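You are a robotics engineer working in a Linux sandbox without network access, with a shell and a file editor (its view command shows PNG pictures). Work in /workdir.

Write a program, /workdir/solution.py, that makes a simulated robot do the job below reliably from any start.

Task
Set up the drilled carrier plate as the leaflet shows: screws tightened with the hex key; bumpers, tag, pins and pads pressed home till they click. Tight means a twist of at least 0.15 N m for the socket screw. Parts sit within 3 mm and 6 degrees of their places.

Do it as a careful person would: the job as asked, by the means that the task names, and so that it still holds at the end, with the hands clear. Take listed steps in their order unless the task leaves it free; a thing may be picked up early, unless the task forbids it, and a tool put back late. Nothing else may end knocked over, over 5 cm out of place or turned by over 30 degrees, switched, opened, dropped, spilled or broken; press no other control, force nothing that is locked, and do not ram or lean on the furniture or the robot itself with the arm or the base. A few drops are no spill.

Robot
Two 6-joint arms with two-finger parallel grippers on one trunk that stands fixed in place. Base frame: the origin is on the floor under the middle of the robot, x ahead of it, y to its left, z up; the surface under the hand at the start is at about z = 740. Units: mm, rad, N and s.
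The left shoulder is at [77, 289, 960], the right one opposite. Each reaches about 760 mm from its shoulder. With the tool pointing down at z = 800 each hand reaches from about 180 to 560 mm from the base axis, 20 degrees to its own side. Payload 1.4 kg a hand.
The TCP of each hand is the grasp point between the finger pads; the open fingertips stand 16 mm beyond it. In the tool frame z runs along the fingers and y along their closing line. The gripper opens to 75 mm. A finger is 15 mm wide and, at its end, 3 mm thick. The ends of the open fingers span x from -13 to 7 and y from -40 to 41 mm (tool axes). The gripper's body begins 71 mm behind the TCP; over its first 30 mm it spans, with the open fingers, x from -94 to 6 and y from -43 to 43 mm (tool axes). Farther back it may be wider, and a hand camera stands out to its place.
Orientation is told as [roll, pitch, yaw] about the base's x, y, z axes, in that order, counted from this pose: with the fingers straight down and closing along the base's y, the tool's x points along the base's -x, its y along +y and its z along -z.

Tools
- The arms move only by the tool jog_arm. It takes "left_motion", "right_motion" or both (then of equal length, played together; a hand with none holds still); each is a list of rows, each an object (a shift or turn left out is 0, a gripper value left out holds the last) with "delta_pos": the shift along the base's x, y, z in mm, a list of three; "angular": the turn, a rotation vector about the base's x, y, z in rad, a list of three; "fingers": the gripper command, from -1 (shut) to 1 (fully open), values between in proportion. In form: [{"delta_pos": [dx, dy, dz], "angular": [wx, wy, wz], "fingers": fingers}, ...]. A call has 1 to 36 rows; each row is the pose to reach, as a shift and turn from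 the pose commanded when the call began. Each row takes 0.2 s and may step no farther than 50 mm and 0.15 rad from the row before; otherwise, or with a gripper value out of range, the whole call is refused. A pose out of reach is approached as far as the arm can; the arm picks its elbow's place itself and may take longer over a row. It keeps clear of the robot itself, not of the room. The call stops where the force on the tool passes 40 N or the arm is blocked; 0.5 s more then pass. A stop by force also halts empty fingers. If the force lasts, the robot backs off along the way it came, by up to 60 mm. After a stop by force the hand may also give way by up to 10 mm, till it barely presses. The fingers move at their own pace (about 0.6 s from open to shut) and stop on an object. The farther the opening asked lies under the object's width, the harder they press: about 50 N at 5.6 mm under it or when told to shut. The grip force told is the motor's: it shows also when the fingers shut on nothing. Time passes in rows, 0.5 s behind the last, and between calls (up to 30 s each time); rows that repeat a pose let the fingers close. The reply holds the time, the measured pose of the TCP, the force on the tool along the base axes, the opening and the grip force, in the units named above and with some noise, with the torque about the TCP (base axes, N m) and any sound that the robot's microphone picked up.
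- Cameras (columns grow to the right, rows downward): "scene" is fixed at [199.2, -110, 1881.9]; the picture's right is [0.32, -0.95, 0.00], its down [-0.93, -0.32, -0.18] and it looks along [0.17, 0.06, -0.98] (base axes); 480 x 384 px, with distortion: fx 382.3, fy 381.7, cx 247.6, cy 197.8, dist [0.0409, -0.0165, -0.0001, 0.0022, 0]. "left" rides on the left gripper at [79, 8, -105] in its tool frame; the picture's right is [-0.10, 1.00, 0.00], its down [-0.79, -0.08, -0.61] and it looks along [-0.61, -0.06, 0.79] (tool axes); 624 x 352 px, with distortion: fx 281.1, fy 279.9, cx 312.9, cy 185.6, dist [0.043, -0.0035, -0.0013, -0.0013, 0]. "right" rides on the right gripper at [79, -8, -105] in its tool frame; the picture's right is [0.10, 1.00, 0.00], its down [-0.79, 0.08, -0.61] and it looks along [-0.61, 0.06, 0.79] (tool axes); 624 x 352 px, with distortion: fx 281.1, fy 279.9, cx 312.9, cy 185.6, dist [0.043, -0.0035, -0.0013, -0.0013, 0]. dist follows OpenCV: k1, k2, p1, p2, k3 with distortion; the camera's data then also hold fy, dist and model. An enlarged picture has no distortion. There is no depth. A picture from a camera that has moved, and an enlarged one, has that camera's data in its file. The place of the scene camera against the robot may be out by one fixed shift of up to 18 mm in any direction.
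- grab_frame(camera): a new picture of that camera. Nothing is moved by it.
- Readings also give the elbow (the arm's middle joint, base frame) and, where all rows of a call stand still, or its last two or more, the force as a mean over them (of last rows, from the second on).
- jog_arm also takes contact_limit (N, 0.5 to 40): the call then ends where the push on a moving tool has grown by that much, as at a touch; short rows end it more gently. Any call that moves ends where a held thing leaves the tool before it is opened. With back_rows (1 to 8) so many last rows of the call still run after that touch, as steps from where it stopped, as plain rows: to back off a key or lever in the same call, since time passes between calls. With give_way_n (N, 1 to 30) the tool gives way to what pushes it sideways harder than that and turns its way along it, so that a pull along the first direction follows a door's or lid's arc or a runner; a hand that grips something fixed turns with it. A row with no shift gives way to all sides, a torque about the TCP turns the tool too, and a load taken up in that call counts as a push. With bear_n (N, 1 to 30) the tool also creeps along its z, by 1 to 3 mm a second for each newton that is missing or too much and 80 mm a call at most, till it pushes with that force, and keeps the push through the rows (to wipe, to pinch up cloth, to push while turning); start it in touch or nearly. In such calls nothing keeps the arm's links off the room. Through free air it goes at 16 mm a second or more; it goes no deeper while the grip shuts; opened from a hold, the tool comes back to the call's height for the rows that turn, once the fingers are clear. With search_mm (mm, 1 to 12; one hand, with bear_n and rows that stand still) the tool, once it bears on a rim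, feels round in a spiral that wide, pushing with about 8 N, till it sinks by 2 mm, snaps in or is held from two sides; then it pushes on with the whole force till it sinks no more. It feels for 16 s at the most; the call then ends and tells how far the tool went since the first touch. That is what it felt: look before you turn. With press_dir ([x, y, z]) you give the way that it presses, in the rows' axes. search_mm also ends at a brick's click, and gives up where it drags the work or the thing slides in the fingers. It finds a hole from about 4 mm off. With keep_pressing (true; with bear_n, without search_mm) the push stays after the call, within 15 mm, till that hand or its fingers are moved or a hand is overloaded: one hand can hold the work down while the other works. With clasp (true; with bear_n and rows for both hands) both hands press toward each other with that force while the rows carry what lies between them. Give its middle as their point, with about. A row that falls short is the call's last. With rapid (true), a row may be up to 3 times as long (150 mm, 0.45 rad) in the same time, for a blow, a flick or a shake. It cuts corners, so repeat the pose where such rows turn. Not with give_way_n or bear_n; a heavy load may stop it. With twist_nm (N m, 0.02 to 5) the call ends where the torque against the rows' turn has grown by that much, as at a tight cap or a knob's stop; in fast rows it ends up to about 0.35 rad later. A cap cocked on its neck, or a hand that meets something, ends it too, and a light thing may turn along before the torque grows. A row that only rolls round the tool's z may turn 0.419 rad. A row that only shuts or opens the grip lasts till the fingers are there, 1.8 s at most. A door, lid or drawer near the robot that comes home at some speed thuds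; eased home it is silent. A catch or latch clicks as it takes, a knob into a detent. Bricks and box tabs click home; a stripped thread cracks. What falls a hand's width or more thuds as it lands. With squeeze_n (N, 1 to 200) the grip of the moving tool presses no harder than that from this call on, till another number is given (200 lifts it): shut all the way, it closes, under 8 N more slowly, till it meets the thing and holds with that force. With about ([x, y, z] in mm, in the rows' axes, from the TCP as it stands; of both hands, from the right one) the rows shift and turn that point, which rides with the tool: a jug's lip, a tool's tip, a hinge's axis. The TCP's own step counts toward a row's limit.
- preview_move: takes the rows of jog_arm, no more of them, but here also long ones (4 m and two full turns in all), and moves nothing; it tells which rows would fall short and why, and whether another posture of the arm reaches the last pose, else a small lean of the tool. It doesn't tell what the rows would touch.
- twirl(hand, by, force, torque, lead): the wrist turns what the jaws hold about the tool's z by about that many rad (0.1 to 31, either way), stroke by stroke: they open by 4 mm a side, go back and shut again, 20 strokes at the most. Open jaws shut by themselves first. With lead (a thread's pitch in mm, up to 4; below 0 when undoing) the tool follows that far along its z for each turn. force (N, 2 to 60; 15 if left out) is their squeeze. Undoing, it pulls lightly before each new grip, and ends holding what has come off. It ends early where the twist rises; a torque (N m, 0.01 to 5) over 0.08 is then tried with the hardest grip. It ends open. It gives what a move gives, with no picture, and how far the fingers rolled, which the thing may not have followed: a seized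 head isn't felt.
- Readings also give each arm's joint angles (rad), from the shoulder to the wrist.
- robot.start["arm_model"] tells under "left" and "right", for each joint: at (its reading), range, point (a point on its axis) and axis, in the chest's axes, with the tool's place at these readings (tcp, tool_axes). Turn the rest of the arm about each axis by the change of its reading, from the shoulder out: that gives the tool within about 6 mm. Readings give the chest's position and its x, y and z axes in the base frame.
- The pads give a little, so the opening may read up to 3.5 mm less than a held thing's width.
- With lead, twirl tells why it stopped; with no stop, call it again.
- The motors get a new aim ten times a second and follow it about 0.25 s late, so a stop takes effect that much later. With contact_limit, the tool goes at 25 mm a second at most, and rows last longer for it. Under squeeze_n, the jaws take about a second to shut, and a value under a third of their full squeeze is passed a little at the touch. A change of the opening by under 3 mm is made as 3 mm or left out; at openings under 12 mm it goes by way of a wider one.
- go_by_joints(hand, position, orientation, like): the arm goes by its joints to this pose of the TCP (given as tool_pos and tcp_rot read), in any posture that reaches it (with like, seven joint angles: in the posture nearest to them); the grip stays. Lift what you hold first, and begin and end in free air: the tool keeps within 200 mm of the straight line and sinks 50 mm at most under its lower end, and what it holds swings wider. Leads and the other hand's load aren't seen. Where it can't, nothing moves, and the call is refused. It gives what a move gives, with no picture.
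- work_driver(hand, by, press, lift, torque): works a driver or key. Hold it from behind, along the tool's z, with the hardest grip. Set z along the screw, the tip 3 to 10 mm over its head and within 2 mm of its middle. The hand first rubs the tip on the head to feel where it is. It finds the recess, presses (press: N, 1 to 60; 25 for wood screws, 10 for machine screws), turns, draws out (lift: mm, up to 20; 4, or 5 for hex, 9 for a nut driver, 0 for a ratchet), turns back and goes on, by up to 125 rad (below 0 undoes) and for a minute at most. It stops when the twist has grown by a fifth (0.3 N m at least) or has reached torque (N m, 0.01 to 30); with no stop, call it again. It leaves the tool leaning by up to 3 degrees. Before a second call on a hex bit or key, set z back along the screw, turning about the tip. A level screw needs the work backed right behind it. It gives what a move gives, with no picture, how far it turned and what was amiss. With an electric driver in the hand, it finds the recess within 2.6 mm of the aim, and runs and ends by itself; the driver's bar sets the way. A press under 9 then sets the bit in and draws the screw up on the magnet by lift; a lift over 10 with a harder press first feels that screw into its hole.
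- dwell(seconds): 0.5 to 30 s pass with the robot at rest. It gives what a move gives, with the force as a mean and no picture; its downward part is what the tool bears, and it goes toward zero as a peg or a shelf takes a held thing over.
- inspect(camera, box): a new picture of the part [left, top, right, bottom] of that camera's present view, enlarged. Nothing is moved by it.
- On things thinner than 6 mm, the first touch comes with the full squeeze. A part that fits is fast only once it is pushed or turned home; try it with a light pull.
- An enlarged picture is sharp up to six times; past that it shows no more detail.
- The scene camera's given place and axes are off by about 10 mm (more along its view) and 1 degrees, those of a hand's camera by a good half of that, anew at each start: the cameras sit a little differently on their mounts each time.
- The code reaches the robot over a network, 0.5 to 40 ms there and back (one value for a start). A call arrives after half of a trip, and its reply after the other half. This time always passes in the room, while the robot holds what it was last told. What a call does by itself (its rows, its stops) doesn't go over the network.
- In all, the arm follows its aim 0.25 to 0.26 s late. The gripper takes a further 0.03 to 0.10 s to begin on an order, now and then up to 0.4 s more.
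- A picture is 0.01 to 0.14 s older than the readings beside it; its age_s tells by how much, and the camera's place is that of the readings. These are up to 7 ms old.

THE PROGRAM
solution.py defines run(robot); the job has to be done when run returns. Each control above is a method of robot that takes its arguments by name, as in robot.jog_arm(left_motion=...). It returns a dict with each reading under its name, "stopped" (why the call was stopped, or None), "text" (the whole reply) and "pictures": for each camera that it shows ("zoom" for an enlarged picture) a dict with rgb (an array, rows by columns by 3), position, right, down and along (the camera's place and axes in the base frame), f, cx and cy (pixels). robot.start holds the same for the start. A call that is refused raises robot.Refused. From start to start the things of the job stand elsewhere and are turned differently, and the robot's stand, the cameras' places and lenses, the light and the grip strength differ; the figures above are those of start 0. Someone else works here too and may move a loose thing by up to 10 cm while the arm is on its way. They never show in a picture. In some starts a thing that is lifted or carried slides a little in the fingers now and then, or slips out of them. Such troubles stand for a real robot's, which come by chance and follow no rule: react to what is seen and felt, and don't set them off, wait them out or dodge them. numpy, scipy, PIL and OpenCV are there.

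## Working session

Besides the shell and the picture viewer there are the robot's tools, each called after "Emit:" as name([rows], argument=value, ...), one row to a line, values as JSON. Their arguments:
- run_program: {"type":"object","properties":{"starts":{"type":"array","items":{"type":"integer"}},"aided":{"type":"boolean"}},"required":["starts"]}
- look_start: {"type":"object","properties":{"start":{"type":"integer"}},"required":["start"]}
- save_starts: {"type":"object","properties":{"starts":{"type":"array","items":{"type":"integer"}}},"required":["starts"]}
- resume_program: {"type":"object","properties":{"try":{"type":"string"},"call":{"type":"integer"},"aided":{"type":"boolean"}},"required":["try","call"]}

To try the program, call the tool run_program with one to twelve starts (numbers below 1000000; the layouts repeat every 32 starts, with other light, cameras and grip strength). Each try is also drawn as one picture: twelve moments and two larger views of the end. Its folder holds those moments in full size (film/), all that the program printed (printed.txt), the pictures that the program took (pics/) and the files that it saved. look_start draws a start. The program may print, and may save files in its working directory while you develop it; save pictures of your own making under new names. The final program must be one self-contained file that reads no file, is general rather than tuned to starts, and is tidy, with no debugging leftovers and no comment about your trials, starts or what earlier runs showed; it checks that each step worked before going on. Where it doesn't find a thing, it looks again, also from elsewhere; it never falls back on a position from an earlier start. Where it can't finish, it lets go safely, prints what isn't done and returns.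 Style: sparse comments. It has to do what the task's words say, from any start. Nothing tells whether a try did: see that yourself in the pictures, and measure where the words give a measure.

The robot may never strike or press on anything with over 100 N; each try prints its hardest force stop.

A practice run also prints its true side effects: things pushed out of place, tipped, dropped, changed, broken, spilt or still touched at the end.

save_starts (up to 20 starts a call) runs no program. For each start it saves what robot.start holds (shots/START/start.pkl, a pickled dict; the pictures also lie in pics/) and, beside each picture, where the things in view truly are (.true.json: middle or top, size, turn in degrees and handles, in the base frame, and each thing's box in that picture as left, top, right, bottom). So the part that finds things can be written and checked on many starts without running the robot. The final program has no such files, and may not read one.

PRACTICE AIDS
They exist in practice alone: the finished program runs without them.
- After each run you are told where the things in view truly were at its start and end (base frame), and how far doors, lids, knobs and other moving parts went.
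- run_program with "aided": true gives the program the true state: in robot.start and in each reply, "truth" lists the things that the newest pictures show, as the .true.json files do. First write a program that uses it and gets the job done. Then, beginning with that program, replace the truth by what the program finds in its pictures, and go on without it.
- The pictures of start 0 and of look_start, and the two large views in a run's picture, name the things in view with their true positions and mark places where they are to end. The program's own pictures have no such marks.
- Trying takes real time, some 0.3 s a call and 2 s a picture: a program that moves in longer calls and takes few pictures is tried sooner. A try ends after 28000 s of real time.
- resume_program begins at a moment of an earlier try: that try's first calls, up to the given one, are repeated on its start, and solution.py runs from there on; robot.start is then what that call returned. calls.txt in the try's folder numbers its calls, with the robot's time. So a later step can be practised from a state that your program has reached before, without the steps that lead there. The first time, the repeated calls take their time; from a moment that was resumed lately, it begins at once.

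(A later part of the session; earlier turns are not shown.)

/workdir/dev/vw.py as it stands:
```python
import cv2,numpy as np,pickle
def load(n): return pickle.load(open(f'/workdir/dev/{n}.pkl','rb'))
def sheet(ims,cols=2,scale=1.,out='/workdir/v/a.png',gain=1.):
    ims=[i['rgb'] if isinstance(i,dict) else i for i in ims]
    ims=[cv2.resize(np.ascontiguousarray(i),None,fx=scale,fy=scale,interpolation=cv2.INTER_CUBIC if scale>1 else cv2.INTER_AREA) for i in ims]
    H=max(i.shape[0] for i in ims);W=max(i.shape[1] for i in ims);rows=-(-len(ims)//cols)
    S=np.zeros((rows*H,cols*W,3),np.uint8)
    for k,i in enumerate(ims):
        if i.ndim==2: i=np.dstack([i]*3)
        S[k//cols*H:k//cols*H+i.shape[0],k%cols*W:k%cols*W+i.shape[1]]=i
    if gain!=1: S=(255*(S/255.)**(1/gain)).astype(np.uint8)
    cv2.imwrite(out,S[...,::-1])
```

Emit:
run_program(starts=[0,4])

```text
start 0: the program ran to its end; ended at 109 s after 84 calls; force stops 0; side effects: none; picture: runs/009_start0/film.png
truly, at the start (base frame, mm): tall rest post middle [414.0, 237.0, 776.0], turned -124.0 degrees; tall rest post middle [291.0, 165.0, 776.0], turned 169.0 degrees; short rest post middle [289.0, 355.0, 766.0], turned 116.0 degrees; short rest post middle [275.0, 302.0, 766.0], turned -35.0 degrees; end guide middle [464.0, -449.0, 749.0], turned -19.0 degrees; end guide middle [655.0, -388.0, 749.0], turned 153.0 degrees; rest pad middle [597.0, -49.0, 747.0], turned 4.0 degrees; rest pad middle [496.0, -141.0, 747.0], turned 92.0 degrees; rest pad middle [340.0, -182.0, 755.0], turned 68.0 degrees; rest pad middle [280.0, -227.0, 747.0], turned -113.0 degrees; thin locating pin middle [407.0, 338.0, 792.0], turned -89.0 degrees; thick locating pin middle [350.0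, 500.0, 752.0], turned 113.0 degrees; round data tag middle [442.0, 457.0, 751.0], turned 156.0 degrees; corner bumper middle [413.0, -359.0, 757.0], turned 11.0 degrees; corner bumper middle [498.0, -195.0, 749.0], turned 140.0 degrees; corner bumper middle [572.0, -209.0, 749.0], turned -111.0 degrees
truly, at the end (base frame, mm): tall rest post middle [414.0, 237.0, 776.0], turned -124.0 degrees; tall rest post middle [291.0, 165.0, 776.0], turned 169.0 degrees; short rest post middle [289.0, 355.0, 766.0], turned 116.0 degrees; short rest post middle [275.0, 302.0, 766.0], turned -35.0 degrees; end guide middle [464.0, -449.0, 749.0], turned -19.0 degrees; end guide middle [655.0, -388.0, 749.0], turned 153.0 degrees; rest pad middle [597.0, -49.0, 747.0], turned 4.0 degrees; rest pad middle [496.0, -141.0, 747.0], turned 92.0 degrees; rest pad middle [340.0, -182.0, 755.0], turned 68.0 degrees; rest pad middle [280.0, -227.0, 747.0], turned -113.0 degrees; thin locating pin middle [407.0, 338.0, 792.0], turned -89.0 degrees; thick locating pin middle [350.0, 500.0, 752.0], turned 113.0 degrees; round data tag middle [442.0, 457.0, 751.0], turned 156.0 degrees; corner bumper middle [413.0, -359.0, 757.0], turned 11.0 degrees; corner bumper middle [498.0, -195.0, 749.0], turned 140.0 degrees; corner bumper middle [572.0, -209.0, 749.0], turned -111.0 degrees
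fingers {'left': True, 'right': True} plate (0.7481660727321539, array([425.48,  46.93, 761.41]), -0.04168882358409071)
t 109.1 cpu 3.623556507

start 4: the program ran to its end; ended at 107 s after 84 calls; force stops 0; side effects: none; picture: runs/009_start4/film.png
truly, at the start (base frame, mm): tall rest post middle [297.0, 173.0, 776.0], turned -7.0 degrees; tall rest post middle [460.0, 402.0, 776.0], turned 180.0 degrees; short rest post middle [297.0, 282.0, 766.0], turned -129.0 degrees; short rest post middle [319.0, 55.0, 766.0], turned -164.0 degrees; end guide middle [309.0, -135.0, 749.0], turned -119.0 degrees; end guide middle [619.0, -240.0, 749.0], turned 75.0 degrees; rest pad middle [489.0, -427.0, 747.0], turned 40.0 degrees; rest pad middle [624.0, -84.0, 747.0], turned 85.0 degrees; rest pad middle [418.0, -282.0, 755.0], turned 35.0 degrees; rest pad middle [530.0, -334.0, 747.0], turned -179.0 degrees; thin locating pin middle [429.0, 256.0, 792.0], turned -89.0 degrees; thick locating pin middle [363.0, 406.0, 752.0], turned 166.0 degrees; round data tag middle [432.0, 202.0, 762.0], turned 85.0 degrees; corner bumper middle [526.0, -283.0, 749.0], turned -54.0 degrees; corner bumper middle [453.0, -510.0, 749.0], turned 77.0 degrees; corner bumper middle [551.0, -200.0, 749.0], turned -130.0 degrees
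truly, at the end (base frame, mm): tall rest post middle [297.0, 173.0, 776.0], turned -7.0 degrees; tall rest post middle [460.0, 402.0, 776.0], turned 180.0 degrees; short rest post middle [297.0, 282.0, 766.0], turned -129.0 degrees; short rest post middle [319.0, 55.0, 766.0], turned -164.0 degrees; end guide middle [309.0, -135.0, 749.0], turned -119.0 degrees; end guide middle [619.0, -240.0, 749.0], turned 75.0 degrees; rest pad middle [489.0, -427.0, 747.0], turned 40.0 degrees; rest pad middle [624.0, -84.0, 747.0], turned 85.0 degrees; rest pad middle [418.0, -282.0, 755.0], turned 35.0 degrees; rest pad middle [530.0, -334.0, 747.0], turned -179.0 degrees; thin locating pin middle [429.0, 256.0, 792.0], turned -89.0 degrees; thick locating pin middle [363.0, 406.0, 752.0], turned 166.0 degrees; round data tag middle [432.0, 202.0, 762.0], turned 85.0 degrees; corner bumper middle [526.0, -283.0, 749.0], turned -54.0 degrees; corner bumper middle [453.0, -510.0, 749.0], turned 77.0 degrees; corner bumper middle [551.0, -200.0, 749.0], turned -130.0 degrees
fingers {'left': True, 'right': True} plate (0.7605160983653382, array([437.19, -11.2 , 761.83]), -0.03613059147774133)
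t 107.3 cpu 3.027565757
```

```bash
cd /workdir/dev; python3 -c "
from vw import *
d=pickle.load(open('sv/4.pkl','rb'))
sheet([v['rgb'] for v in d['views'][:20]],4,.75,gain=1.3)
sheet([v['rgb'] for v in d['views'][20:]],4,.6,out='/workdir/v/b.png',gain=1.3)"
```

```text
(no output)
```

View /workdir/v/a.png

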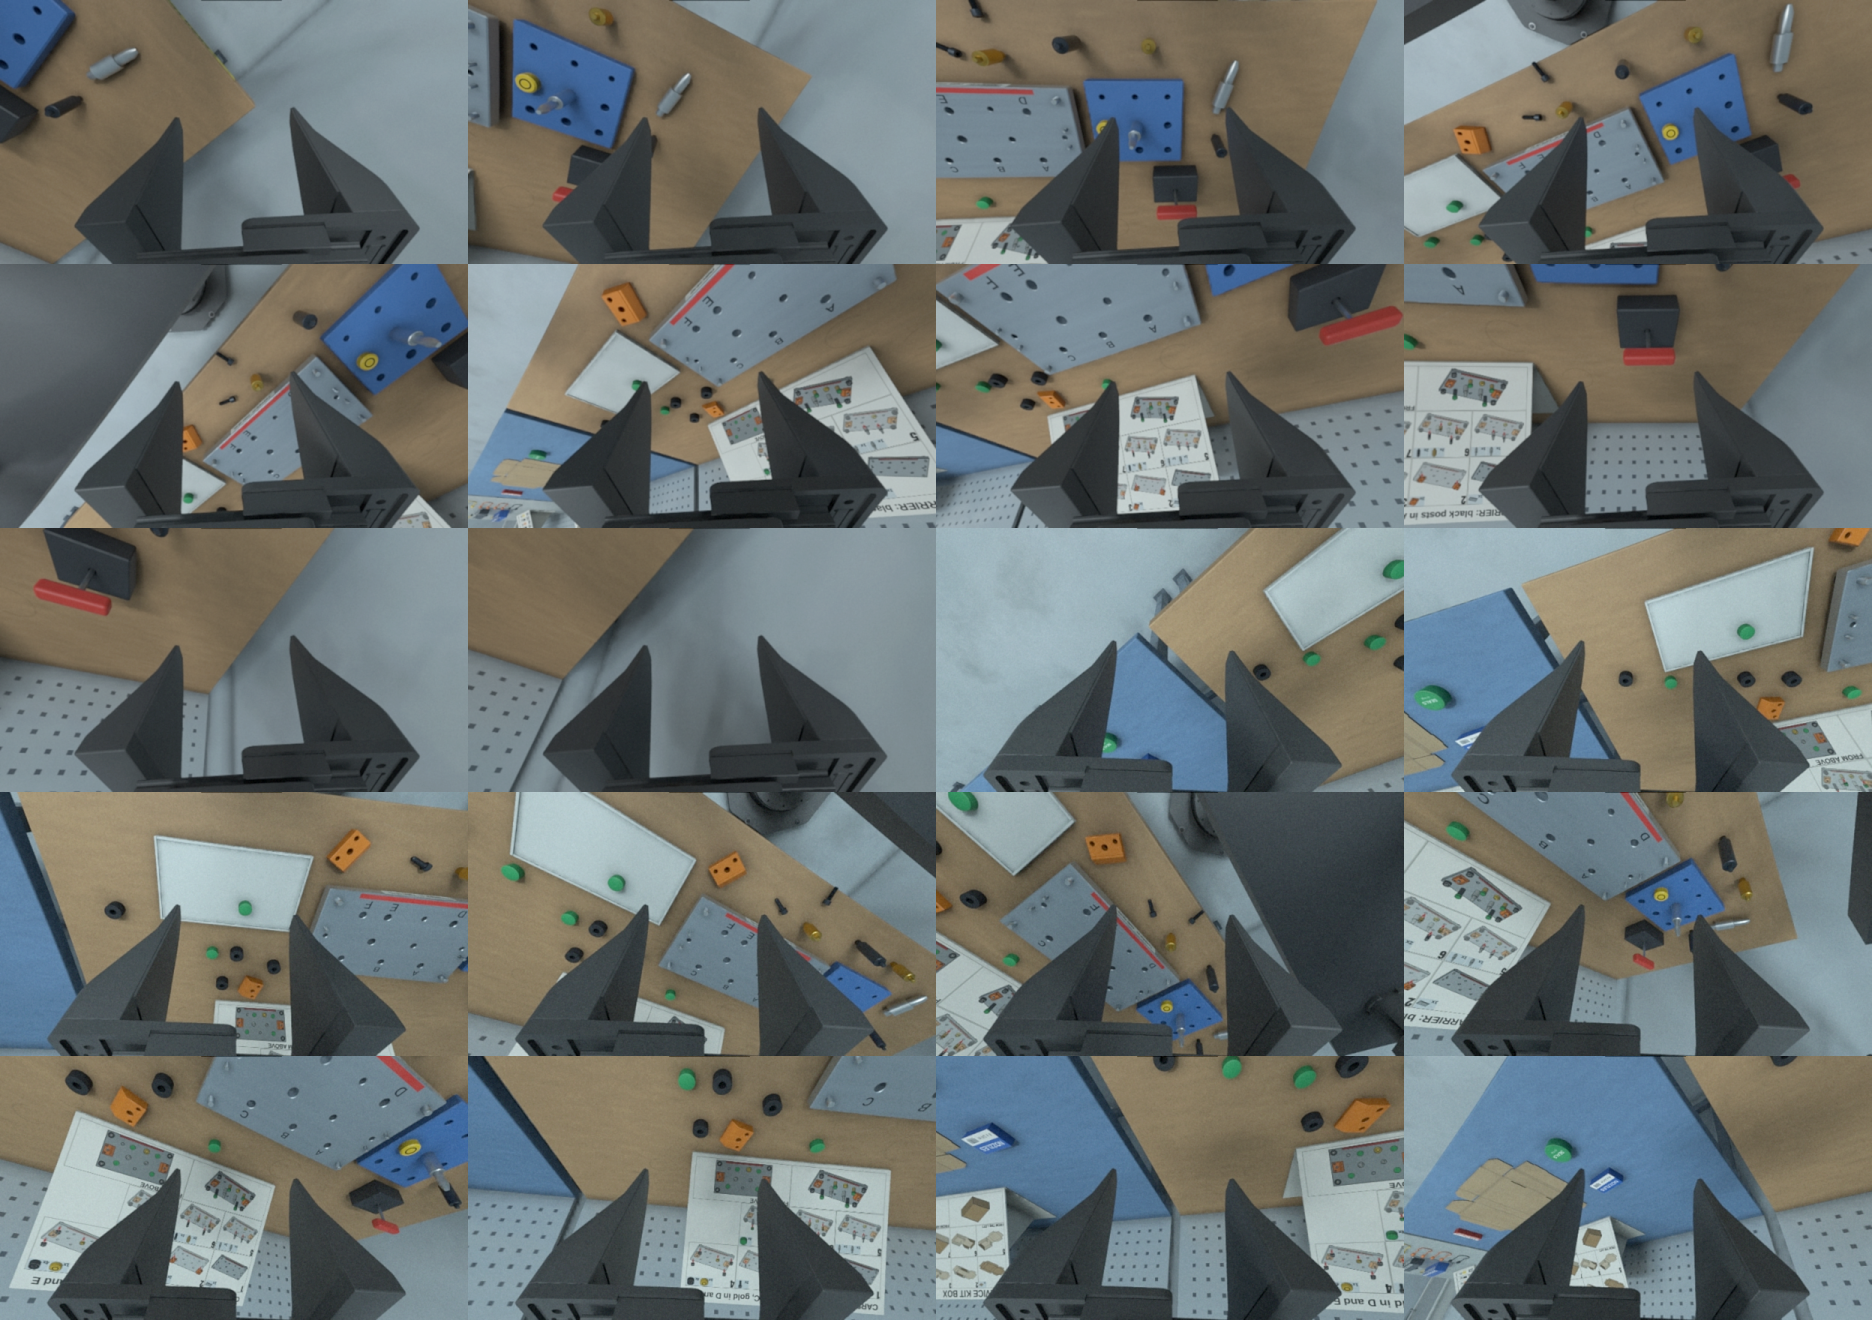

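View /workdir/v/b.png

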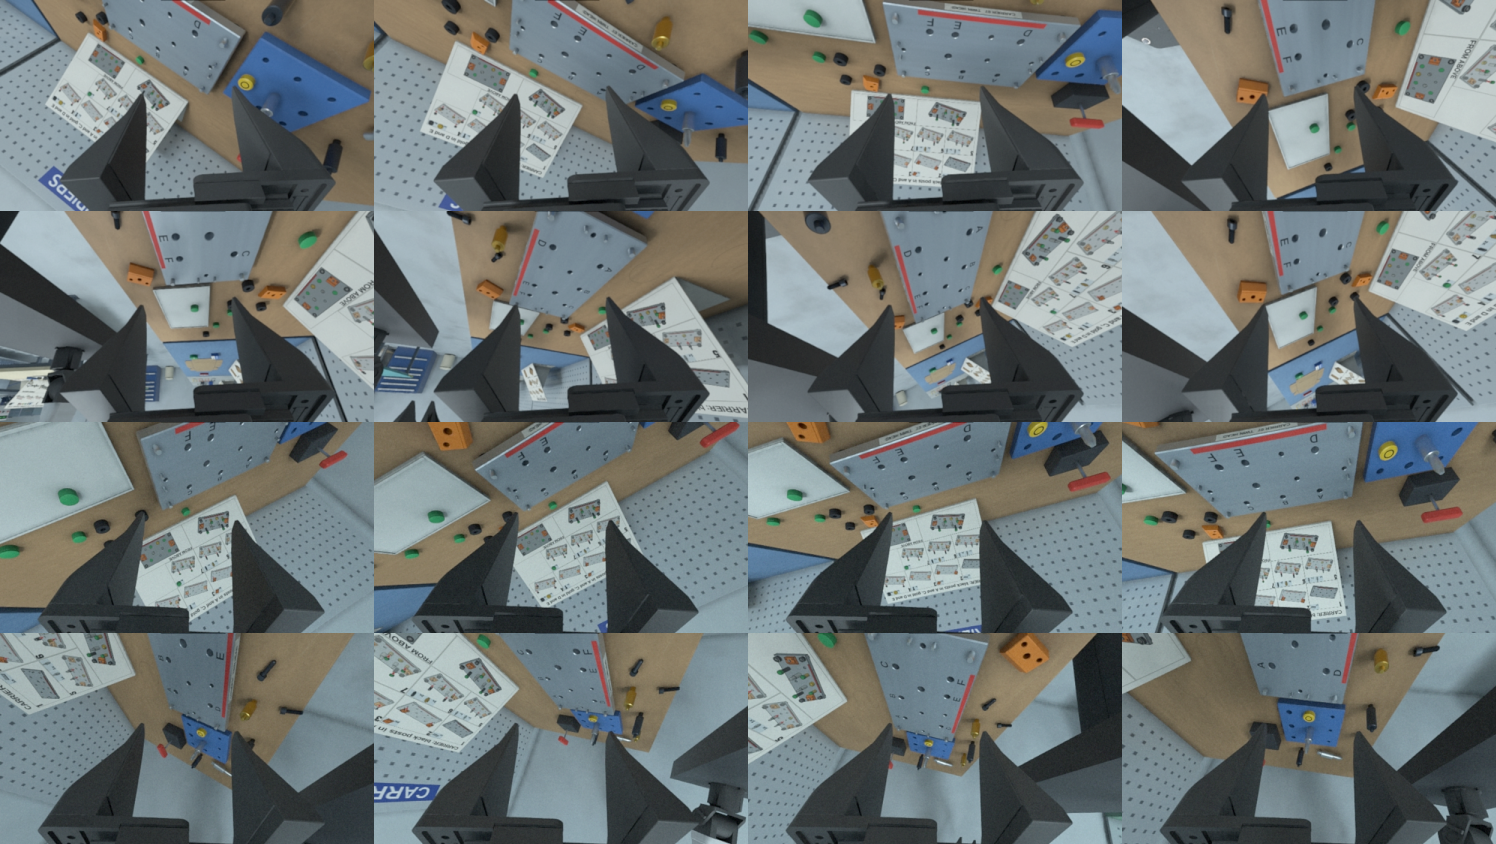

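Emit:
run_program(starts=[1,2,3,5,6,7,8,9,10,11,12,13])

```text
start 1: the program crashed; ended at 8 s after 9 calls; force stops 0; side effects: none; picture: runs/010_start1/film.png
truly, at the start (base frame, mm): tall rest post middle [346.0, 155.0, 776.0], turned 49.0 degrees; tall rest post middle [630.0, 102.0, 776.0], turned 17.0 degrees; short rest post middle [634.0, 42.0, 766.0], turned -161.0 degrees; short rest post middle [329.0, -52.0, 766.0], turned -28.0 degrees; end guide middle [589.0, -251.0, 749.0], turned 69.0 degrees; end guide middle [715.0, -404.0, 749.0], turned -98.0 degrees; rest pad middle [638.0, -349.0, 747.0], turned 13.0 degrees; rest pad middle [358.0, -150.0, 747.0], turned -36.0 degrees; rest pad middle [479.0, -446.0, 755.0], turned 80.0 degrees; rest pad middle [318.0, -374.0, 747.0], turned -8.0 degrees; thin locating pin middle [484.0, 213.0, 792.0], turned -91.0 degrees; thick locating pin middle [427.0, 357.0, 752.0], turned 14.0 degrees; round data tag middle [467.0, 418.0, 751.0], turned -27.0 degrees; corner bumper middle [689.0, -342.0, 749.0], turned -42.0 degrees; corner bumper middle [331.0, -316.0, 749.0], turned 161.0 degrees; corner bumper middle [460.0, -571.0, 749.0], turned 93.0 degrees
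truly, at the end (base frame, mm): tall rest post middle [346.0, 155.0, 776.0], turned 49.0 degrees; tall rest post middle [630.0, 102.0, 776.0], turned 17.0 degrees; short rest post middle [634.0, 42.0, 766.0], turned -161.0 degrees; short rest post middle [329.0, -52.0, 766.0], turned -28.0 degrees; end guide middle [589.0, -251.0, 749.0], turned 69.0 degrees; end guide middle [715.0, -404.0, 749.0], turned -98.0 degrees; rest pad middle [638.0, -349.0, 747.0], turned 13.0 degrees; rest pad middle [358.0, -150.0, 747.0], turned -36.0 degrees; rest pad middle [479.0, -446.0, 755.0], turned 80.0 degrees; rest pad middle [318.0, -374.0, 747.0], turned -8.0 degrees; thin locating pin middle [484.0, 213.0, 792.0], turned -91.0 degrees; thick locating pin middle [427.0, 357.0, 752.0], turned 14.0 degrees; round data tag middle [467.0, 418.0, 751.0], turned -27.0 degrees; corner bumper middle [689.0, -342.0, 749.0], turned -42.0 degrees; corner bumper middle [331.0, -316.0, 749.0], turned 161.0 degrees; corner bumper middle [460.0, -571.0, 749.0], turned 93.0 degrees
Traceback (most recent call last):
  File "<string>", line 38, in run
  File "/workdir/src/d_arm.py", line 177, in follow
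    self.glide([q + self.bias for q in path], **options)
    ~~~~~~~~~~^^^^^^^^^^^^^^^^^^^^^^^^^^^^^^^^^^^^^^^^^^
  File "/workdir/src/d_arm.py", line 172, in glide
    self.play([*rows, *[rows[-1]] * rest], width, **options)
    ~~~~~~~~~^^^^^^^^^^^^^^^^^^^^^^^^^^^^^^^^^^^^^^^^^^^^^^^
  File "/workdir/src/d_arm.py", line 153, in play
    raise Trouble(reply['stopped'])
<run_path>.Trouble: stopped in row 4 (left hand): the arm was blocked (forearm on something outside); the commanded pose is now the measured one

start 2: the program ran to its end; ended at 107 s after 84 calls; force stops 0; side effects: none; picture: runs/010_start2/film.png
truly, at the start (base frame, mm): tall rest post middle [378.0, 228.0, 776.0], turned -94.0 degrees; tall rest post middle [348.0, 35.0, 776.0], turned -137.0 degrees; short rest post middle [350.0, 307.0, 766.0], turned -11.0 degrees; short rest post middle [352.0, 172.0, 766.0], turned -82.0 degrees; end guide middle [466.0, -428.0, 749.0], turned -17.0 degrees; end guide middle [579.0, -262.0, 749.0], turned -5.0 degrees; rest pad middle [362.0, -437.0, 747.0], turned -135.0 degrees; rest pad middle [485.0, -209.0, 755.0], turned -102.0 degrees; rest pad middle [332.0, -243.0, 747.0], turned -134.0 degrees; rest pad middle [545.0, -152.0, 747.0], turned 98.0 degrees; thin locating pin middle [465.0, 347.0, 792.0], turned -85.0 degrees; thick locating pin middle [308.0, 351.0, 752.0], turned 86.0 degrees; round data tag middle [333.0, 120.0, 751.0], turned -125.0 degrees; corner bumper middle [323.0, -55.0, 749.0], turned 33.0 degrees; corner bumper middle [612.0, -147.0, 749.0], turned 43.0 degrees; corner bumper middle [724.0, -324.0, 749.0], turned 57.0 degrees
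truly, at the end (base frame, mm): tall rest post middle [378.0, 228.0, 776.0], turned -94.0 degrees; tall rest post middle [348.0, 35.0, 776.0], turned -137.0 degrees; short rest post middle [350.0, 307.0, 766.0], turned -11.0 degrees; short rest post middle [352.0, 172.0, 766.0], turned -82.0 degrees; end guide middle [466.0, -428.0, 749.0], turned -17.0 degrees; end guide middle [579.0, -262.0, 749.0], turned -5.0 degrees; rest pad middle [362.0, -437.0, 747.0], turned -135.0 degrees; rest pad middle [485.0, -209.0, 755.0], turned -102.0 degrees; rest pad middle [332.0, -243.0, 747.0], turned -134.0 degrees; rest pad middle [545.0, -152.0, 747.0], turned 98.0 degrees; thin locating pin middle [465.0, 347.0, 792.0], turned -85.0 degrees; thick locating pin middle [308.0, 351.0, 752.0], turned 86.0 degrees; round data tag middle [333.0, 120.0, 751.0], turned -125.0 degrees; corner bumper middle [323.0, -55.0, 749.0], turned 33.0 degrees; corner bumper middle [612.0, -147.0, 749.0], turned 43.0 degrees; corner bumper middle [724.0, -324.0, 749.0], turned 57.0 degrees
fingers {'left': True, 'right': True} plate (0.7699022512693536, array([483.82,  83.54, 759.23]), 0.07121465241275156)
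t 106.6 cpu 2.947378204

start 3: the program crashed; ended at 30 s after 29 calls; force stops 0; side effects: none; picture: runs/010_start3/film.png
truly, at the start (base frame, mm): tall rest post middle [481.0, 454.0, 776.0], turned 47.0 degrees; tall rest post middle [671.0, 17.0, 776.0], turned 165.0 degrees; short rest post middle [388.0, 455.0, 766.0], turned 85.0 degrees; short rest post middle [658.0, 90.0, 766.0], turned -135.0 degrees; end guide middle [336.0, -87.0, 749.0], turned -8.0 degrees; end guide middle [643.0, -232.0, 749.0], turned 11.0 degrees; rest pad middle [364.0, -13.0, 747.0], turned -139.0 degrees; rest pad middle [396.0, -481.0, 747.0], turned -130.0 degrees; rest pad middle [657.0, -322.0, 747.0], turned -167.0 degrees; rest pad middle [540.0, -322.0, 747.0], turned -164.0 degrees; thin locating pin middle [455.0, 280.0, 792.0], turned -90.0 degrees; thick locating pin middle [365.0, 143.0, 752.0], turned 133.0 degrees; round data tag middle [452.0, 391.0, 751.0], turned -149.0 degrees; corner bumper middle [313.0, -247.0, 749.0], turned -26.0 degrees; corner bumper middle [660.0, -32.0, 749.0], turned 86.0 degrees; corner bumper middle [707.0, -328.0, 749.0], turned 81.0 degrees
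truly, at the end (base frame, mm): tall rest post middle [481.0, 454.0, 776.0], turned 47.0 degrees; tall rest post middle [671.0, 17.0, 776.0], turned 165.0 degrees; short rest post middle [388.0, 455.0, 766.0], turned 85.0 degrees; short rest post middle [658.0, 90.0, 766.0], turned -135.0 degrees; end guide middle [336.0, -87.0, 749.0], turned -8.0 degrees; end guide middle [643.0, -232.0, 749.0], turned 11.0 degrees; rest pad middle [364.0, -13.0, 747.0], turned -139.0 degrees; rest pad middle [396.0, -481.0, 747.0], turned -130.0 degrees; rest pad middle [657.0, -322.0, 747.0], turned -167.0 degrees; rest pad middle [540.0, -322.0, 747.0], turned -164.0 degrees; thin locating pin middle [455.0, 280.0, 792.0], turned -90.0 degrees; thick locating pin middle [365.0, 143.0, 752.0], turned 133.0 degrees; round data tag middle [452.0, 391.0, 751.0], turned -149.0 degrees; corner bumper middle [313.0, -247.0, 749.0], turned -26.0 degrees; corner bumper middle [660.0, -32.0, 749.0], turned 86.0 degrees; corner bumper middle [707.0, -328.0, 749.0], turned 81.0 degrees
Traceback (most recent call last):
  File "<string>", line 40, in run
  File "/workdir/src/d_arm.py", line 177, in follow
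    self.glide([q + self.bias for q in path], **options)
    ~~~~~~~~~~^^^^^^^^^^^^^^^^^^^^^^^^^^^^^^^^^^^^^^^^^^
  File "/workdir/src/d_arm.py", line 172, in glide
    self.play([*rows, *[rows[-1]] * rest], width, **options)
    ~~~~~~~~~^^^^^^^^^^^^^^^^^^^^^^^^^^^^^^^^^^^^^^^^^^^^^^^
  File "/workdir/src/d_arm.py", line 153, in play
    raise Trouble(reply['stopped'])
<run_path>.Trouble: stopped in row 3 (left hand): the arm was blocked; the commanded pose is now the measured one

start 5: the program ran to its end; ended at 105 s after 84 calls; force stops 0; side effects: none; picture: runs/010_start5/film.png
truly, at the start (base frame, mm): tall rest post middle [382.0, 91.0, 776.0], turned -12.0 degrees; tall rest post middle [390.0, 339.0, 776.0], turned 31.0 degrees; short rest post middle [664.0, 476.0, 766.0], turned 179.0 degrees; short rest post middle [387.0, 249.0, 766.0], turned 167.0 degrees; end guide middle [595.0, -388.0, 749.0], turned 110.0 degrees; end guide middle [663.0, -219.0, 749.0], turned -137.0 degrees; rest pad middle [378.0, -203.0, 747.0], turned -127.0 degrees; rest pad middle [407.0, 22.0, 747.0], turned 148.0 degrees; rest pad middle [662.0, -140.0, 747.0], turned 105.0 degrees; rest pad middle [448.0, -183.0, 755.0], turned -165.0 degrees; thin locating pin middle [505.0, 380.0, 792.0], turned -90.0 degrees; thick locating pin middle [458.0, 512.0, 752.0], turned -45.0 degrees; round data tag middle [456.0, 289.0, 750.0], turned 76.0 degrees; corner bumper middle [381.0, -112.0, 749.0], turned -19.0 degrees; corner bumper middle [696.0, 86.0, 749.0], turned 14.0 degrees; corner bumper middle [451.0, -119.0, 757.0], turned 1.0 degrees
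truly, at the end (base frame, mm): tall rest post middle [382.0, 91.0, 776.0], turned -12.0 degrees; tall rest post middle [390.0, 339.0, 776.0], turned 31.0 degrees; short rest post middle [664.0, 476.0, 766.0], turned 179.0 degrees; short rest post middle [387.0, 249.0, 766.0], turned 167.0 degrees; end guide middle [595.0, -388.0, 749.0], turned 110.0 degrees; end guide middle [663.0, -219.0, 749.0], turned -137.0 degrees; rest pad middle [378.0, -203.0, 747.0], turned -127.0 degrees; rest pad middle [407.0, 22.0, 747.0], turned 148.0 degrees; rest pad middle [662.0, -140.0, 747.0], turned 105.0 degrees; rest pad middle [448.0, -183.0, 755.0], turned -165.0 degrees; thin locating pin middle [505.0, 380.0, 792.0], turned -90.0 degrees; thick locating pin middle [458.0, 512.0, 752.0], turned -45.0 degrees; round data tag middle [456.0, 289.0, 750.0], turned 76.0 degrees; corner bumper middle [381.0, -112.0, 749.0], turned -19.0 degrees; corner bumper middle [696.0, 86.0, 749.0], turned 14.0 degrees; corner bumper middle [451.0, -119.0, 757.0], turned 1.0 degrees
fingers {'left': True, 'right': True} plate (0.8230735324912409, array([553.22,  84.11, 776.23]), -0.02994720187599435)
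t 105.3 cpu 2.922438697

start 6: the program ran to its end; ended at 106 s after 84 calls; force stops 0; side effects: none; picture: runs/010_start6/film.png
truly, at the start (base frame, mm): tall rest post middle [342.0, 475.0, 776.0], turned 178.0 degrees; tall rest post middle [253.0, 222.0, 776.0], turned -108.0 degrees; short rest post middle [571.0, 260.0, 766.0], turned -168.0 degrees; short rest post middle [466.0, 361.0, 766.0], turned 89.0 degrees; end guide middle [540.0, -204.0, 749.0], turned 171.0 degrees; end guide middle [545.0, -62.0, 749.0], turned 24.0 degrees; rest pad middle [453.0, -159.0, 747.0], turned -120.0 degrees; rest pad middle [558.0, -345.0, 747.0], turned 113.0 degrees; rest pad middle [244.0, -271.0, 747.0], turned -131.0 degrees; rest pad middle [226.0, -114.0, 747.0], turned -81.0 degrees; thin locating pin middle [347.0, 359.0, 792.0], turned -88.0 degrees; thick locating pin middle [436.0, 508.0, 752.0], turned 7.0 degrees; round data tag middle [323.0, 528.0, 751.0], turned -136.0 degrees; corner bumper middle [472.0, -108.0, 749.0], turned -54.0 degrees; corner bumper middle [268.0, -32.0, 749.0], turned 32.0 degrees; corner bumper middle [533.0, 187.0, 749.0], turned 70.0 degrees
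truly, at the end (base frame, mm): tall rest post middle [342.0, 475.0, 776.0], turned 178.0 degrees; tall rest post middle [253.0, 222.0, 776.0], turned -108.0 degrees; short rest post middle [571.0, 260.0, 766.0], turned -168.0 degrees; short rest post middle [466.0, 361.0, 766.0], turned 89.0 degrees; end guide middle [540.0, -204.0, 749.0], turned 171.0 degrees; end guide middle [545.0, -62.0, 749.0], turned 24.0 degrees; rest pad middle [453.0, -159.0, 747.0], turned -120.0 degrees; rest pad middle [558.0, -345.0, 747.0], turned 113.0 degrees; rest pad middle [244.0, -271.0, 747.0], turned -131.0 degrees; rest pad middle [226.0, -114.0, 747.0], turned -81.0 degrees; thin locating pin middle [347.0, 359.0, 792.0], turned -88.0 degrees; thick locating pin middle [436.0, 508.0, 752.0], turned 7.0 degrees; round data tag middle [323.0, 528.0, 751.0], turned -136.0 degrees; corner bumper middle [472.0, -108.0, 749.0], turned -54.0 degrees; corner bumper middle [268.0, -32.0, 749.0], turned 32.0 degrees; corner bumper middle [533.0, 187.0, 749.0], turned 70.0 degrees
fingers {'left': True, 'right': True} plate (0.7499614579060825, array([396.17,  85.49, 763.43]), -0.06937033403114967)
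t 106.3 cpu 2.852696347

start 7: the program ran to its end; ended at 107 s after 84 calls; force stops 0; side effects: none; picture: runs/010_start7/film.png
truly, at the start (base frame, mm): tall rest post middle [586.0, 387.0, 776.0], turned 1.0 degrees; tall rest post middle [331.0, 428.0, 776.0], turned -127.0 degrees; short rest post middle [334.0, 539.0, 766.0], turned -63.0 degrees; short rest post middle [342.0, 321.0, 766.0], turned -94.0 degrees; end guide middle [419.0, -332.0, 749.0], turned -30.0 degrees; end guide middle [570.0, -162.0, 749.0], turned 75.0 degrees; rest pad middle [621.0, -222.0, 747.0], turned -16.0 degrees; rest pad middle [327.0, 145.0, 747.0], turned -150.0 degrees; rest pad middle [336.0, 48.0, 747.0], turned -167.0 degrees; rest pad middle [656.0, -85.0, 747.0], turned 133.0 degrees; thin locating pin middle [474.0, 401.0, 792.0], turned -88.0 degrees; thick locating pin middle [477.0, 550.0, 752.0], turned -66.0 degrees; round data tag middle [382.0, 262.0, 751.0], turned 1.0 degrees; corner bumper middle [756.0, -187.0, 749.0], turned -36.0 degrees; corner bumper middle [335.0, -113.0, 749.0], turned 61.0 degrees; corner bumper middle [645.0, 14.0, 749.0], turned -129.0 degrees
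truly, at the end (base frame, mm): tall rest post middle [586.0, 387.0, 776.0], turned 1.0 degrees; tall rest post middle [331.0, 428.0, 776.0], turned -127.0 degrees; short rest post middle [334.0, 539.0, 766.0], turned -63.0 degrees; short rest post middle [342.0, 321.0, 766.0], turned -94.0 degrees; end guide middle [419.0, -332.0, 749.0], turned -30.0 degrees; end guide middle [570.0, -162.0, 749.0], turned 75.0 degrees; rest pad middle [621.0, -222.0, 747.0], turned -16.0 degrees; rest pad middle [327.0, 145.0, 747.0], turned -150.0 degrees; rest pad middle [336.0, 48.0, 747.0], turned -167.0 degrees; rest pad middle [656.0, -85.0, 747.0], turned 133.0 degrees; thin locating pin middle [474.0, 401.0, 792.0], turned -88.0 degrees; thick locating pin middle [477.0, 550.0, 752.0], turned -66.0 degrees; round data tag middle [382.0, 262.0, 751.0], turned 1.0 degrees; corner bumper middle [756.0, -187.0, 749.0], turned -36.0 degrees; corner bumper middle [335.0, -113.0, 749.0], turned 61.0 degrees; corner bumper middle [645.0, 14.0, 749.0], turned -129.0 degrees
fingers {'left': True, 'right': True} plate (0.7256763140677115, array([497.22, 168.35, 766.77]), 0.016117868339680243)
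t 107.2 cpu 2.870238804

start 8: the program ran to its end; ended at 104 s after 84 calls; force stops 0; side effects: none; picture: runs/010_start8/film.png
truly, at the start (base frame, mm): tall rest post middle [413.0, 245.0, 776.0], turned 91.0 degrees; tall rest post middle [712.0, 87.0, 776.0], turned -88.0 degrees; short rest post middle [395.0, 119.0, 766.0], turned 1.0 degrees; short rest post middle [352.0, 261.0, 766.0], turned -108.0 degrees; end guide middle [497.0, -401.0, 749.0], turned -102.0 degrees; end guide middle [733.0, -219.0, 749.0], turned -11.0 degrees; rest pad middle [662.0, -183.0, 747.0], turned 75.0 degrees; rest pad middle [621.0, -103.0, 747.0], turned -19.0 degrees; rest pad middle [433.0, 45.0, 747.0], turned 54.0 degrees; rest pad middle [426.0, -48.0, 747.0], turned 7.0 degrees; thin locating pin middle [493.0, 357.0, 792.0], turned -89.0 degrees; thick locating pin middle [407.0, 545.0, 752.0], turned 21.0 degrees; round data tag middle [360.0, 341.0, 751.0], turned -179.0 degrees; corner bumper middle [684.0, -54.0, 749.0], turned -38.0 degrees; corner bumper middle [352.0, 38.0, 749.0], turned 133.0 degrees; corner bumper middle [359.0, -105.0, 749.0], turned 133.0 degrees
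truly, at the end (base frame, mm): tall rest post middle [413.0, 245.0, 776.0], turned 91.0 degrees; tall rest post middle [712.0, 87.0, 776.0], turned -88.0 degrees; short rest post middle [395.0, 119.0, 766.0], turned 1.0 degrees; short rest post middle [352.0, 261.0, 766.0], turned -108.0 degrees; end guide middle [497.0, -401.0, 749.0], turned -102.0 degrees; end guide middle [733.0, -219.0, 749.0], turned -11.0 degrees; rest pad middle [662.0, -183.0, 747.0], turned 75.0 degrees; rest pad middle [621.0, -103.0, 747.0], turned -19.0 degrees; rest pad middle [433.0, 45.0, 747.0], turned 54.0 degrees; rest pad middle [426.0, -48.0, 747.0], turned 7.0 degrees; thin locating pin middle [493.0, 357.0, 792.0], turned -89.0 degrees; thick locating pin middle [407.0, 545.0, 752.0], turned 21.0 degrees; round data tag middle [360.0, 341.0, 751.0], turned -179.0 degrees; corner bumper middle [684.0, -54.0, 749.0], turned -38.0 degrees; corner bumper middle [352.0, 38.0, 749.0], turned 133.0 degrees; corner bumper middle [359.0, -105.0, 749.0], turned 133.0 degrees
fingers {'left': True, 'right': True} plate (0.7404933849932261, array([558.44,  94.72, 773.71]), -0.025988227949121104)
t 104.1 cpu 2.793270938

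start 9: the program ran to its end; ended at 107 s after 84 calls; force stops 0; side effects: none; picture: runs/010_start9/film.png
truly, at the start (base frame, mm): tall rest post middle [280.0, 471.0, 776.0], turned 140.0 degrees; tall rest post middle [235.0, 396.0, 776.0], turned 166.0 degrees; short rest post middle [232.0, 147.0, 766.0], turned -101.0 degrees; short rest post middle [349.0, 503.0, 766.0], turned -94.0 degrees; end guide middle [495.0, -137.0, 749.0], turned -94.0 degrees; end guide middle [484.0, -436.0, 749.0], turned -25.0 degrees; rest pad middle [244.0, 69.0, 747.0], turned -35.0 degrees; rest pad middle [216.0, -14.0, 747.0], turned -96.0 degrees; rest pad middle [461.0, -201.0, 747.0], turned 78.0 degrees; rest pad middle [232.0, -238.0, 747.0], turned 80.0 degrees; thin locating pin middle [355.0, 330.0, 792.0], turned -90.0 degrees; thick locating pin middle [210.0, 301.0, 752.0], turned 135.0 degrees; round data tag middle [300.0, 239.0, 750.0], turned 133.0 degrees; corner bumper middle [323.0, -435.0, 749.0], turned 138.0 degrees; corner bumper middle [215.0, -370.0, 749.0], turned -80.0 degrees; corner bumper middle [535.0, -354.0, 749.0], turned -87.0 degrees
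truly, at the end (base frame, mm): tall rest post middle [280.0, 471.0, 776.0], turned 140.0 degrees; tall rest post middle [235.0, 396.0, 776.0], turned 166.0 degrees; short rest post middle [232.0, 147.0, 766.0], turned -101.0 degrees; short rest post middle [349.0, 503.0, 766.0], turned -94.0 degrees; end guide middle [495.0, -137.0, 749.0], turned -94.0 degrees; end guide middle [484.0, -436.0, 749.0], turned -25.0 degrees; rest pad middle [244.0, 69.0, 747.0], turned -35.0 degrees; rest pad middle [216.0, -14.0, 747.0], turned -96.0 degrees; rest pad middle [461.0, -201.0, 747.0], turned 78.0 degrees; rest pad middle [232.0, -238.0, 747.0], turned 80.0 degrees; thin locating pin middle [355.0, 330.0, 792.0], turned -90.0 degrees; thick locating pin middle [210.0, 301.0, 752.0], turned 135.0 degrees; round data tag middle [300.0, 239.0, 750.0], turned 133.0 degrees; corner bumper middle [227.0, -172.0, 749.0], turned 82.0 degrees; corner bumper middle [323.0, -435.0, 749.0], turned 138.0 degrees; corner bumper middle [215.0, -370.0, 749.0], turned -80.0 degrees
fingers {'left': True, 'right': True} plate (0.7593032171138684, array([398.76,  45.99, 765.39]), -0.01778869687338369)
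t 107.1 cpu 2.890265368

start 10: the program ran to its end; ended at 109 s after 84 calls; force stops 0; side effects: none; picture: runs/010_start10/film.png
truly, at the start (base frame, mm): tall rest post middle [274.0, 504.0, 776.0], turned 168.0 degrees; tall rest post middle [558.0, 154.0, 776.0], turned 11.0 degrees; short rest post middle [422.0, 491.0, 750.0], turned -5.0 degrees; end guide middle [525.0, -153.0, 749.0], turned 168.0 degrees; end guide middle [546.0, -305.0, 749.0], turned 139.0 degrees; rest pad middle [525.0, 49.0, 747.0], turned -92.0 degrees; rest pad middle [452.0, -95.0, 747.0], turned -24.0 degrees; rest pad middle [453.0, -153.0, 747.0], turned -127.0 degrees; rest pad middle [236.0, -279.0, 747.0], turned -130.0 degrees; thin locating pin middle [377.0, 375.0, 792.0], turned -94.0 degrees; round data tag middle [400.0, 524.0, 751.0], turned -79.0 degrees; corner bumper middle [253.0, -224.0, 749.0], turned 31.0 degrees; corner bumper middle [339.0, -176.0, 757.0], turned 149.0 degrees; corner bumper middle [304.0, -415.0, 749.0], turned 156.0 degrees; corner bumper middle [532.0, -16.0, 749.0], turned 90.0 degrees; socket screw middle [251.0, 462.0, 745.0], turned 106.0 degrees
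truly, at the end (base frame, mm): tall rest post middle [558.0, 154.0, 776.0], turned 11.0 degrees; short rest post middle [250.0, 326.0, 766.0], turned 68.0 degrees; short rest post middle [422.0, 491.0, 750.0], turned -5.0 degrees; end guide middle [525.0, -153.0, 749.0], turned 168.0 degrees; end guide middle [546.0, -305.0, 749.0], turned 139.0 degrees; rest pad middle [525.0, 49.0, 747.0], turned -92.0 degrees; rest pad middle [452.0, -95.0, 747.0], turned -24.0 degrees; rest pad middle [453.0, -153.0, 747.0], turned -127.0 degrees; rest pad middle [236.0, -279.0, 747.0], turned -130.0 degrees; thin locating pin middle [377.0, 375.0, 792.0], turned -94.0 degrees; thick locating pin middle [254.0, 230.0, 752.0], turned -46.0 degrees; round data tag middle [400.0, 524.0, 751.0], turned -79.0 degrees; corner bumper middle [253.0, -224.0, 749.0], turned 31.0 degrees; corner bumper middle [339.0, -176.0, 757.0], turned 149.0 degrees; corner bumper middle [304.0, -415.0, 749.0], turned 156.0 degrees; corner bumper middle [532.0, -16.0, 749.0], turned 90.0 degrees
fingers {'left': True, 'right': True} plate (0.7859964532943263, array([394.2 ,  78.25, 762.64]), -0.061648491616250384)
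t 108.8 cpu 2.80999433

start 11: the program ran to its end; ended at 110 s after 84 calls; force stops 0; side effects: none; picture: runs/010_start11/film.png
truly, at the start (base frame, mm): tall rest post middle [447.0, 449.0, 776.0], turned 164.0 degrees; tall rest post middle [518.0, 494.0, 776.0], turned 58.0 degrees; short rest post middle [404.0, 247.0, 766.0], turned -79.0 degrees; short rest post middle [620.0, 373.0, 766.0], turned 140.0 degrees; end guide middle [704.0, -219.0, 749.0], turned -113.0 degrees; end guide middle [709.0, -362.0, 749.0], turned 52.0 degrees; rest pad middle [710.0, -114.0, 747.0], turned -49.0 degrees; rest pad middle [520.0, -351.0, 755.0], turned -133.0 degrees; rest pad middle [505.0, -242.0, 755.0], turned 124.0 degrees; rest pad middle [389.0, -263.0, 747.0], turned -50.0 degrees; thin locating pin middle [524.0, 324.0, 792.0], turned -90.0 degrees; thick locating pin middle [410.0, 158.0, 752.0], turned -149.0 degrees; round data tag middle [378.0, 112.0, 751.0], turned -60.0 degrees; corner bumper middle [692.0, 10.0, 749.0], turned -47.0 degrees; corner bumper middle [561.0, -451.0, 749.0], turned -36.0 degrees; corner bumper middle [478.0, -295.0, 757.0], turned 123.0 degrees
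truly, at the end (base frame, mm): tall rest post middle [447.0, 449.0, 776.0], turned 164.0 degrees; tall rest post middle [518.0, 494.0, 776.0], turned 58.0 degrees; short rest post middle [404.0, 247.0, 766.0], turned -79.0 degrees; short rest post middle [620.0, 373.0, 766.0], turned 140.0 degrees; end guide middle [704.0, -219.0, 749.0], turned -113.0 degrees; end guide middle [709.0, -362.0, 749.0], turned 52.0 degrees; rest pad middle [710.0, -114.0, 747.0], turned -49.0 degrees; rest pad middle [520.0, -351.0, 755.0], turned -133.0 degrees; rest pad middle [505.0, -242.0, 755.0], turned 124.0 degrees; rest pad middle [389.0, -263.0, 747.0], turned -50.0 degrees; thin locating pin middle [524.0, 324.0, 792.0], turned -90.0 degrees; thick locating pin middle [410.0, 158.0, 752.0], turned -149.0 degrees; round data tag middle [378.0, 112.0, 751.0], turned -60.0 degrees; corner bumper middle [692.0, 10.0, 749.0], turned -47.0 degrees; corner bumper middle [561.0, -451.0, 749.0], turned -36.0 degrees; corner bumper middle [478.0, -295.0, 757.0], turned 123.0 degrees
fingers {'left': True, 'right': True} plate (0.7866189050042453, array([542.35,  53.66, 758.12]), -0.0045891468560637794)
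t 109.6 cpu 2.857762521

start 12: the program ran to its end; ended at 106 s after 84 calls; force stops 0; side effects: none; picture: runs/010_start12/film.png
truly, at the start (base frame, mm): tall rest post middle [297.0, 431.0, 776.0], turned -177.0 degrees; tall rest post middle [498.0, 394.0, 750.0], turned 155.0 degrees; short rest post middle [288.0, 89.0, 766.0], turned -155.0 degrees; short rest post middle [605.0, 199.0, 766.0], turned 31.0 degrees; end guide middle [616.0, -341.0, 749.0], turned -81.0 degrees; end guide middle [548.0, -410.0, 749.0], turned 167.0 degrees; rest pad middle [287.0, -419.0, 747.0], turned -13.0 degrees; rest pad middle [476.0, -455.0, 747.0], turned 17.0 degrees; rest pad middle [583.0, -85.0, 747.0], turned 73.0 degrees; rest pad middle [285.0, -225.0, 747.0], turned 38.0 degrees; thin locating pin middle [405.0, 280.0, 792.0], turned -90.0 degrees; thick locating pin middle [505.0, 268.0, 752.0], turned -99.0 degrees; round data tag middle [291.0, 305.0, 751.0], turned 71.0 degrees; corner bumper middle [306.0, -93.0, 749.0], turned 131.0 degrees; corner bumper middle [421.0, -206.0, 757.0], turned 52.0 degrees; corner bumper middle [586.0, -267.0, 749.0], turned -142.0 degrees
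truly, at the end (base frame, mm): tall rest post middle [297.0, 431.0, 776.0], turned -177.0 degrees; tall rest post middle [498.0, 394.0, 750.0], turned 155.0 degrees; short rest post middle [288.0, 89.0, 766.0], turned -155.0 degrees; short rest post middle [605.0, 199.0, 766.0], turned 31.0 degrees; end guide middle [616.0, -341.0, 749.0], turned -81.0 degrees; end guide middle [548.0, -410.0, 749.0], turned 167.0 degrees; rest pad middle [287.0, -419.0, 747.0], turned -13.0 degrees; rest pad middle [476.0, -455.0, 747.0], turned 17.0 degrees; rest pad middle [583.0, -85.0, 747.0], turned 73.0 degrees; rest pad middle [285.0, -225.0, 747.0], turned 38.0 degrees; thin locating pin middle [405.0, 280.0, 792.0], turned -90.0 degrees; thick locating pin middle [505.0, 268.0, 752.0], turned -99.0 degrees; corner bumper middle [306.0, -93.0, 749.0], turned 131.0 degrees; corner bumper middle [421.0, -206.0, 757.0], turned 52.0 degrees; corner bumper middle [586.0, -267.0, 749.0], turned -142.0 degrees; corner bumper middle [504.0, -256.0, 749.0], turned -44.0 degrees
fingers {'left': True, 'right': True} plate (0.7981006476423453, array([452.  , -23.34, 781.92]), 0.015720813856075253)
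t 106.2 cpu 2.860665827

start 13: the program ran to its end; ended at 107 s after 84 calls; force stops 0; side effects: none; picture: runs/010_start13/film.png
truly, at the start (base frame, mm): tall rest post middle [338.0, 333.0, 776.0], turned -74.0 degrees; tall rest post middle [341.0, 437.0, 776.0], turned -88.0 degrees; short rest post middle [333.0, 123.0, 766.0], turned -179.0 degrees; short rest post middle [352.0, 39.0, 766.0], turned 118.0 degrees; end guide middle [640.0, -129.0, 749.0], turned 103.0 degrees; end guide middle [446.0, -473.0, 749.0], turned 72.0 degrees; rest pad middle [568.0, -202.0, 747.0], turned 33.0 degrees; rest pad middle [331.0, -28.0, 747.0], turned -46.0 degrees; rest pad middle [350.0, -106.0, 747.0], turned 9.0 degrees; rest pad middle [615.0, -417.0, 747.0], turned -55.0 degrees; thin locating pin middle [455.0, 330.0, 792.0], turned -90.0 degrees; thick locating pin middle [566.0, 310.0, 752.0], turned 88.0 degrees; round data tag middle [511.0, 425.0, 751.0], turned 130.0 degrees; corner bumper middle [330.0, -225.0, 749.0], turned 87.0 degrees; corner bumper middle [661.0, -214.0, 749.0], turned -118.0 degrees; corner bumper middle [682.0, -292.0, 749.0], turned 4.0 degrees
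truly, at the end (base frame, mm): tall rest post middle [338.0, 333.0, 776.0], turned -74.0 degrees; tall rest post middle [341.0, 437.0, 776.0], turned -88.0 degrees; short rest post middle [333.0, 123.0, 766.0], turned -179.0 degrees; short rest post middle [352.0, 39.0, 766.0], turned 118.0 degrees; end guide middle [640.0, -129.0, 749.0], turned 103.0 degrees; end guide middle [446.0, -473.0, 749.0], turned 72.0 degrees; rest pad middle [568.0, -202.0, 747.0], turned 33.0 degrees; rest pad middle [331.0, -28.0, 747.0], turned -46.0 degrees; rest pad middle [350.0, -106.0, 747.0], turned 9.0 degrees; rest pad middle [615.0, -417.0, 747.0], turned -55.0 degrees; thin locating pin middle [455.0, 330.0, 792.0], turned -90.0 degrees; thick locating pin middle [566.0, 310.0, 752.0], turned 88.0 degrees; round data tag middle [511.0, 425.0, 751.0], turned 130.0 degrees; corner bumper middle [330.0, -225.0, 749.0], turned 87.0 degrees; corner bumper middle [661.0, -214.0, 749.0], turned -118.0 degrees; corner bumper middle [682.0, -292.0, 749.0], turned 4.0 degrees
fingers {'left': True, 'right': True} plate (0.7508136267172524, array([493.07,  48.12, 763.56]), -0.02996212676109186)
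t 106.6 cpu 2.896577064
```

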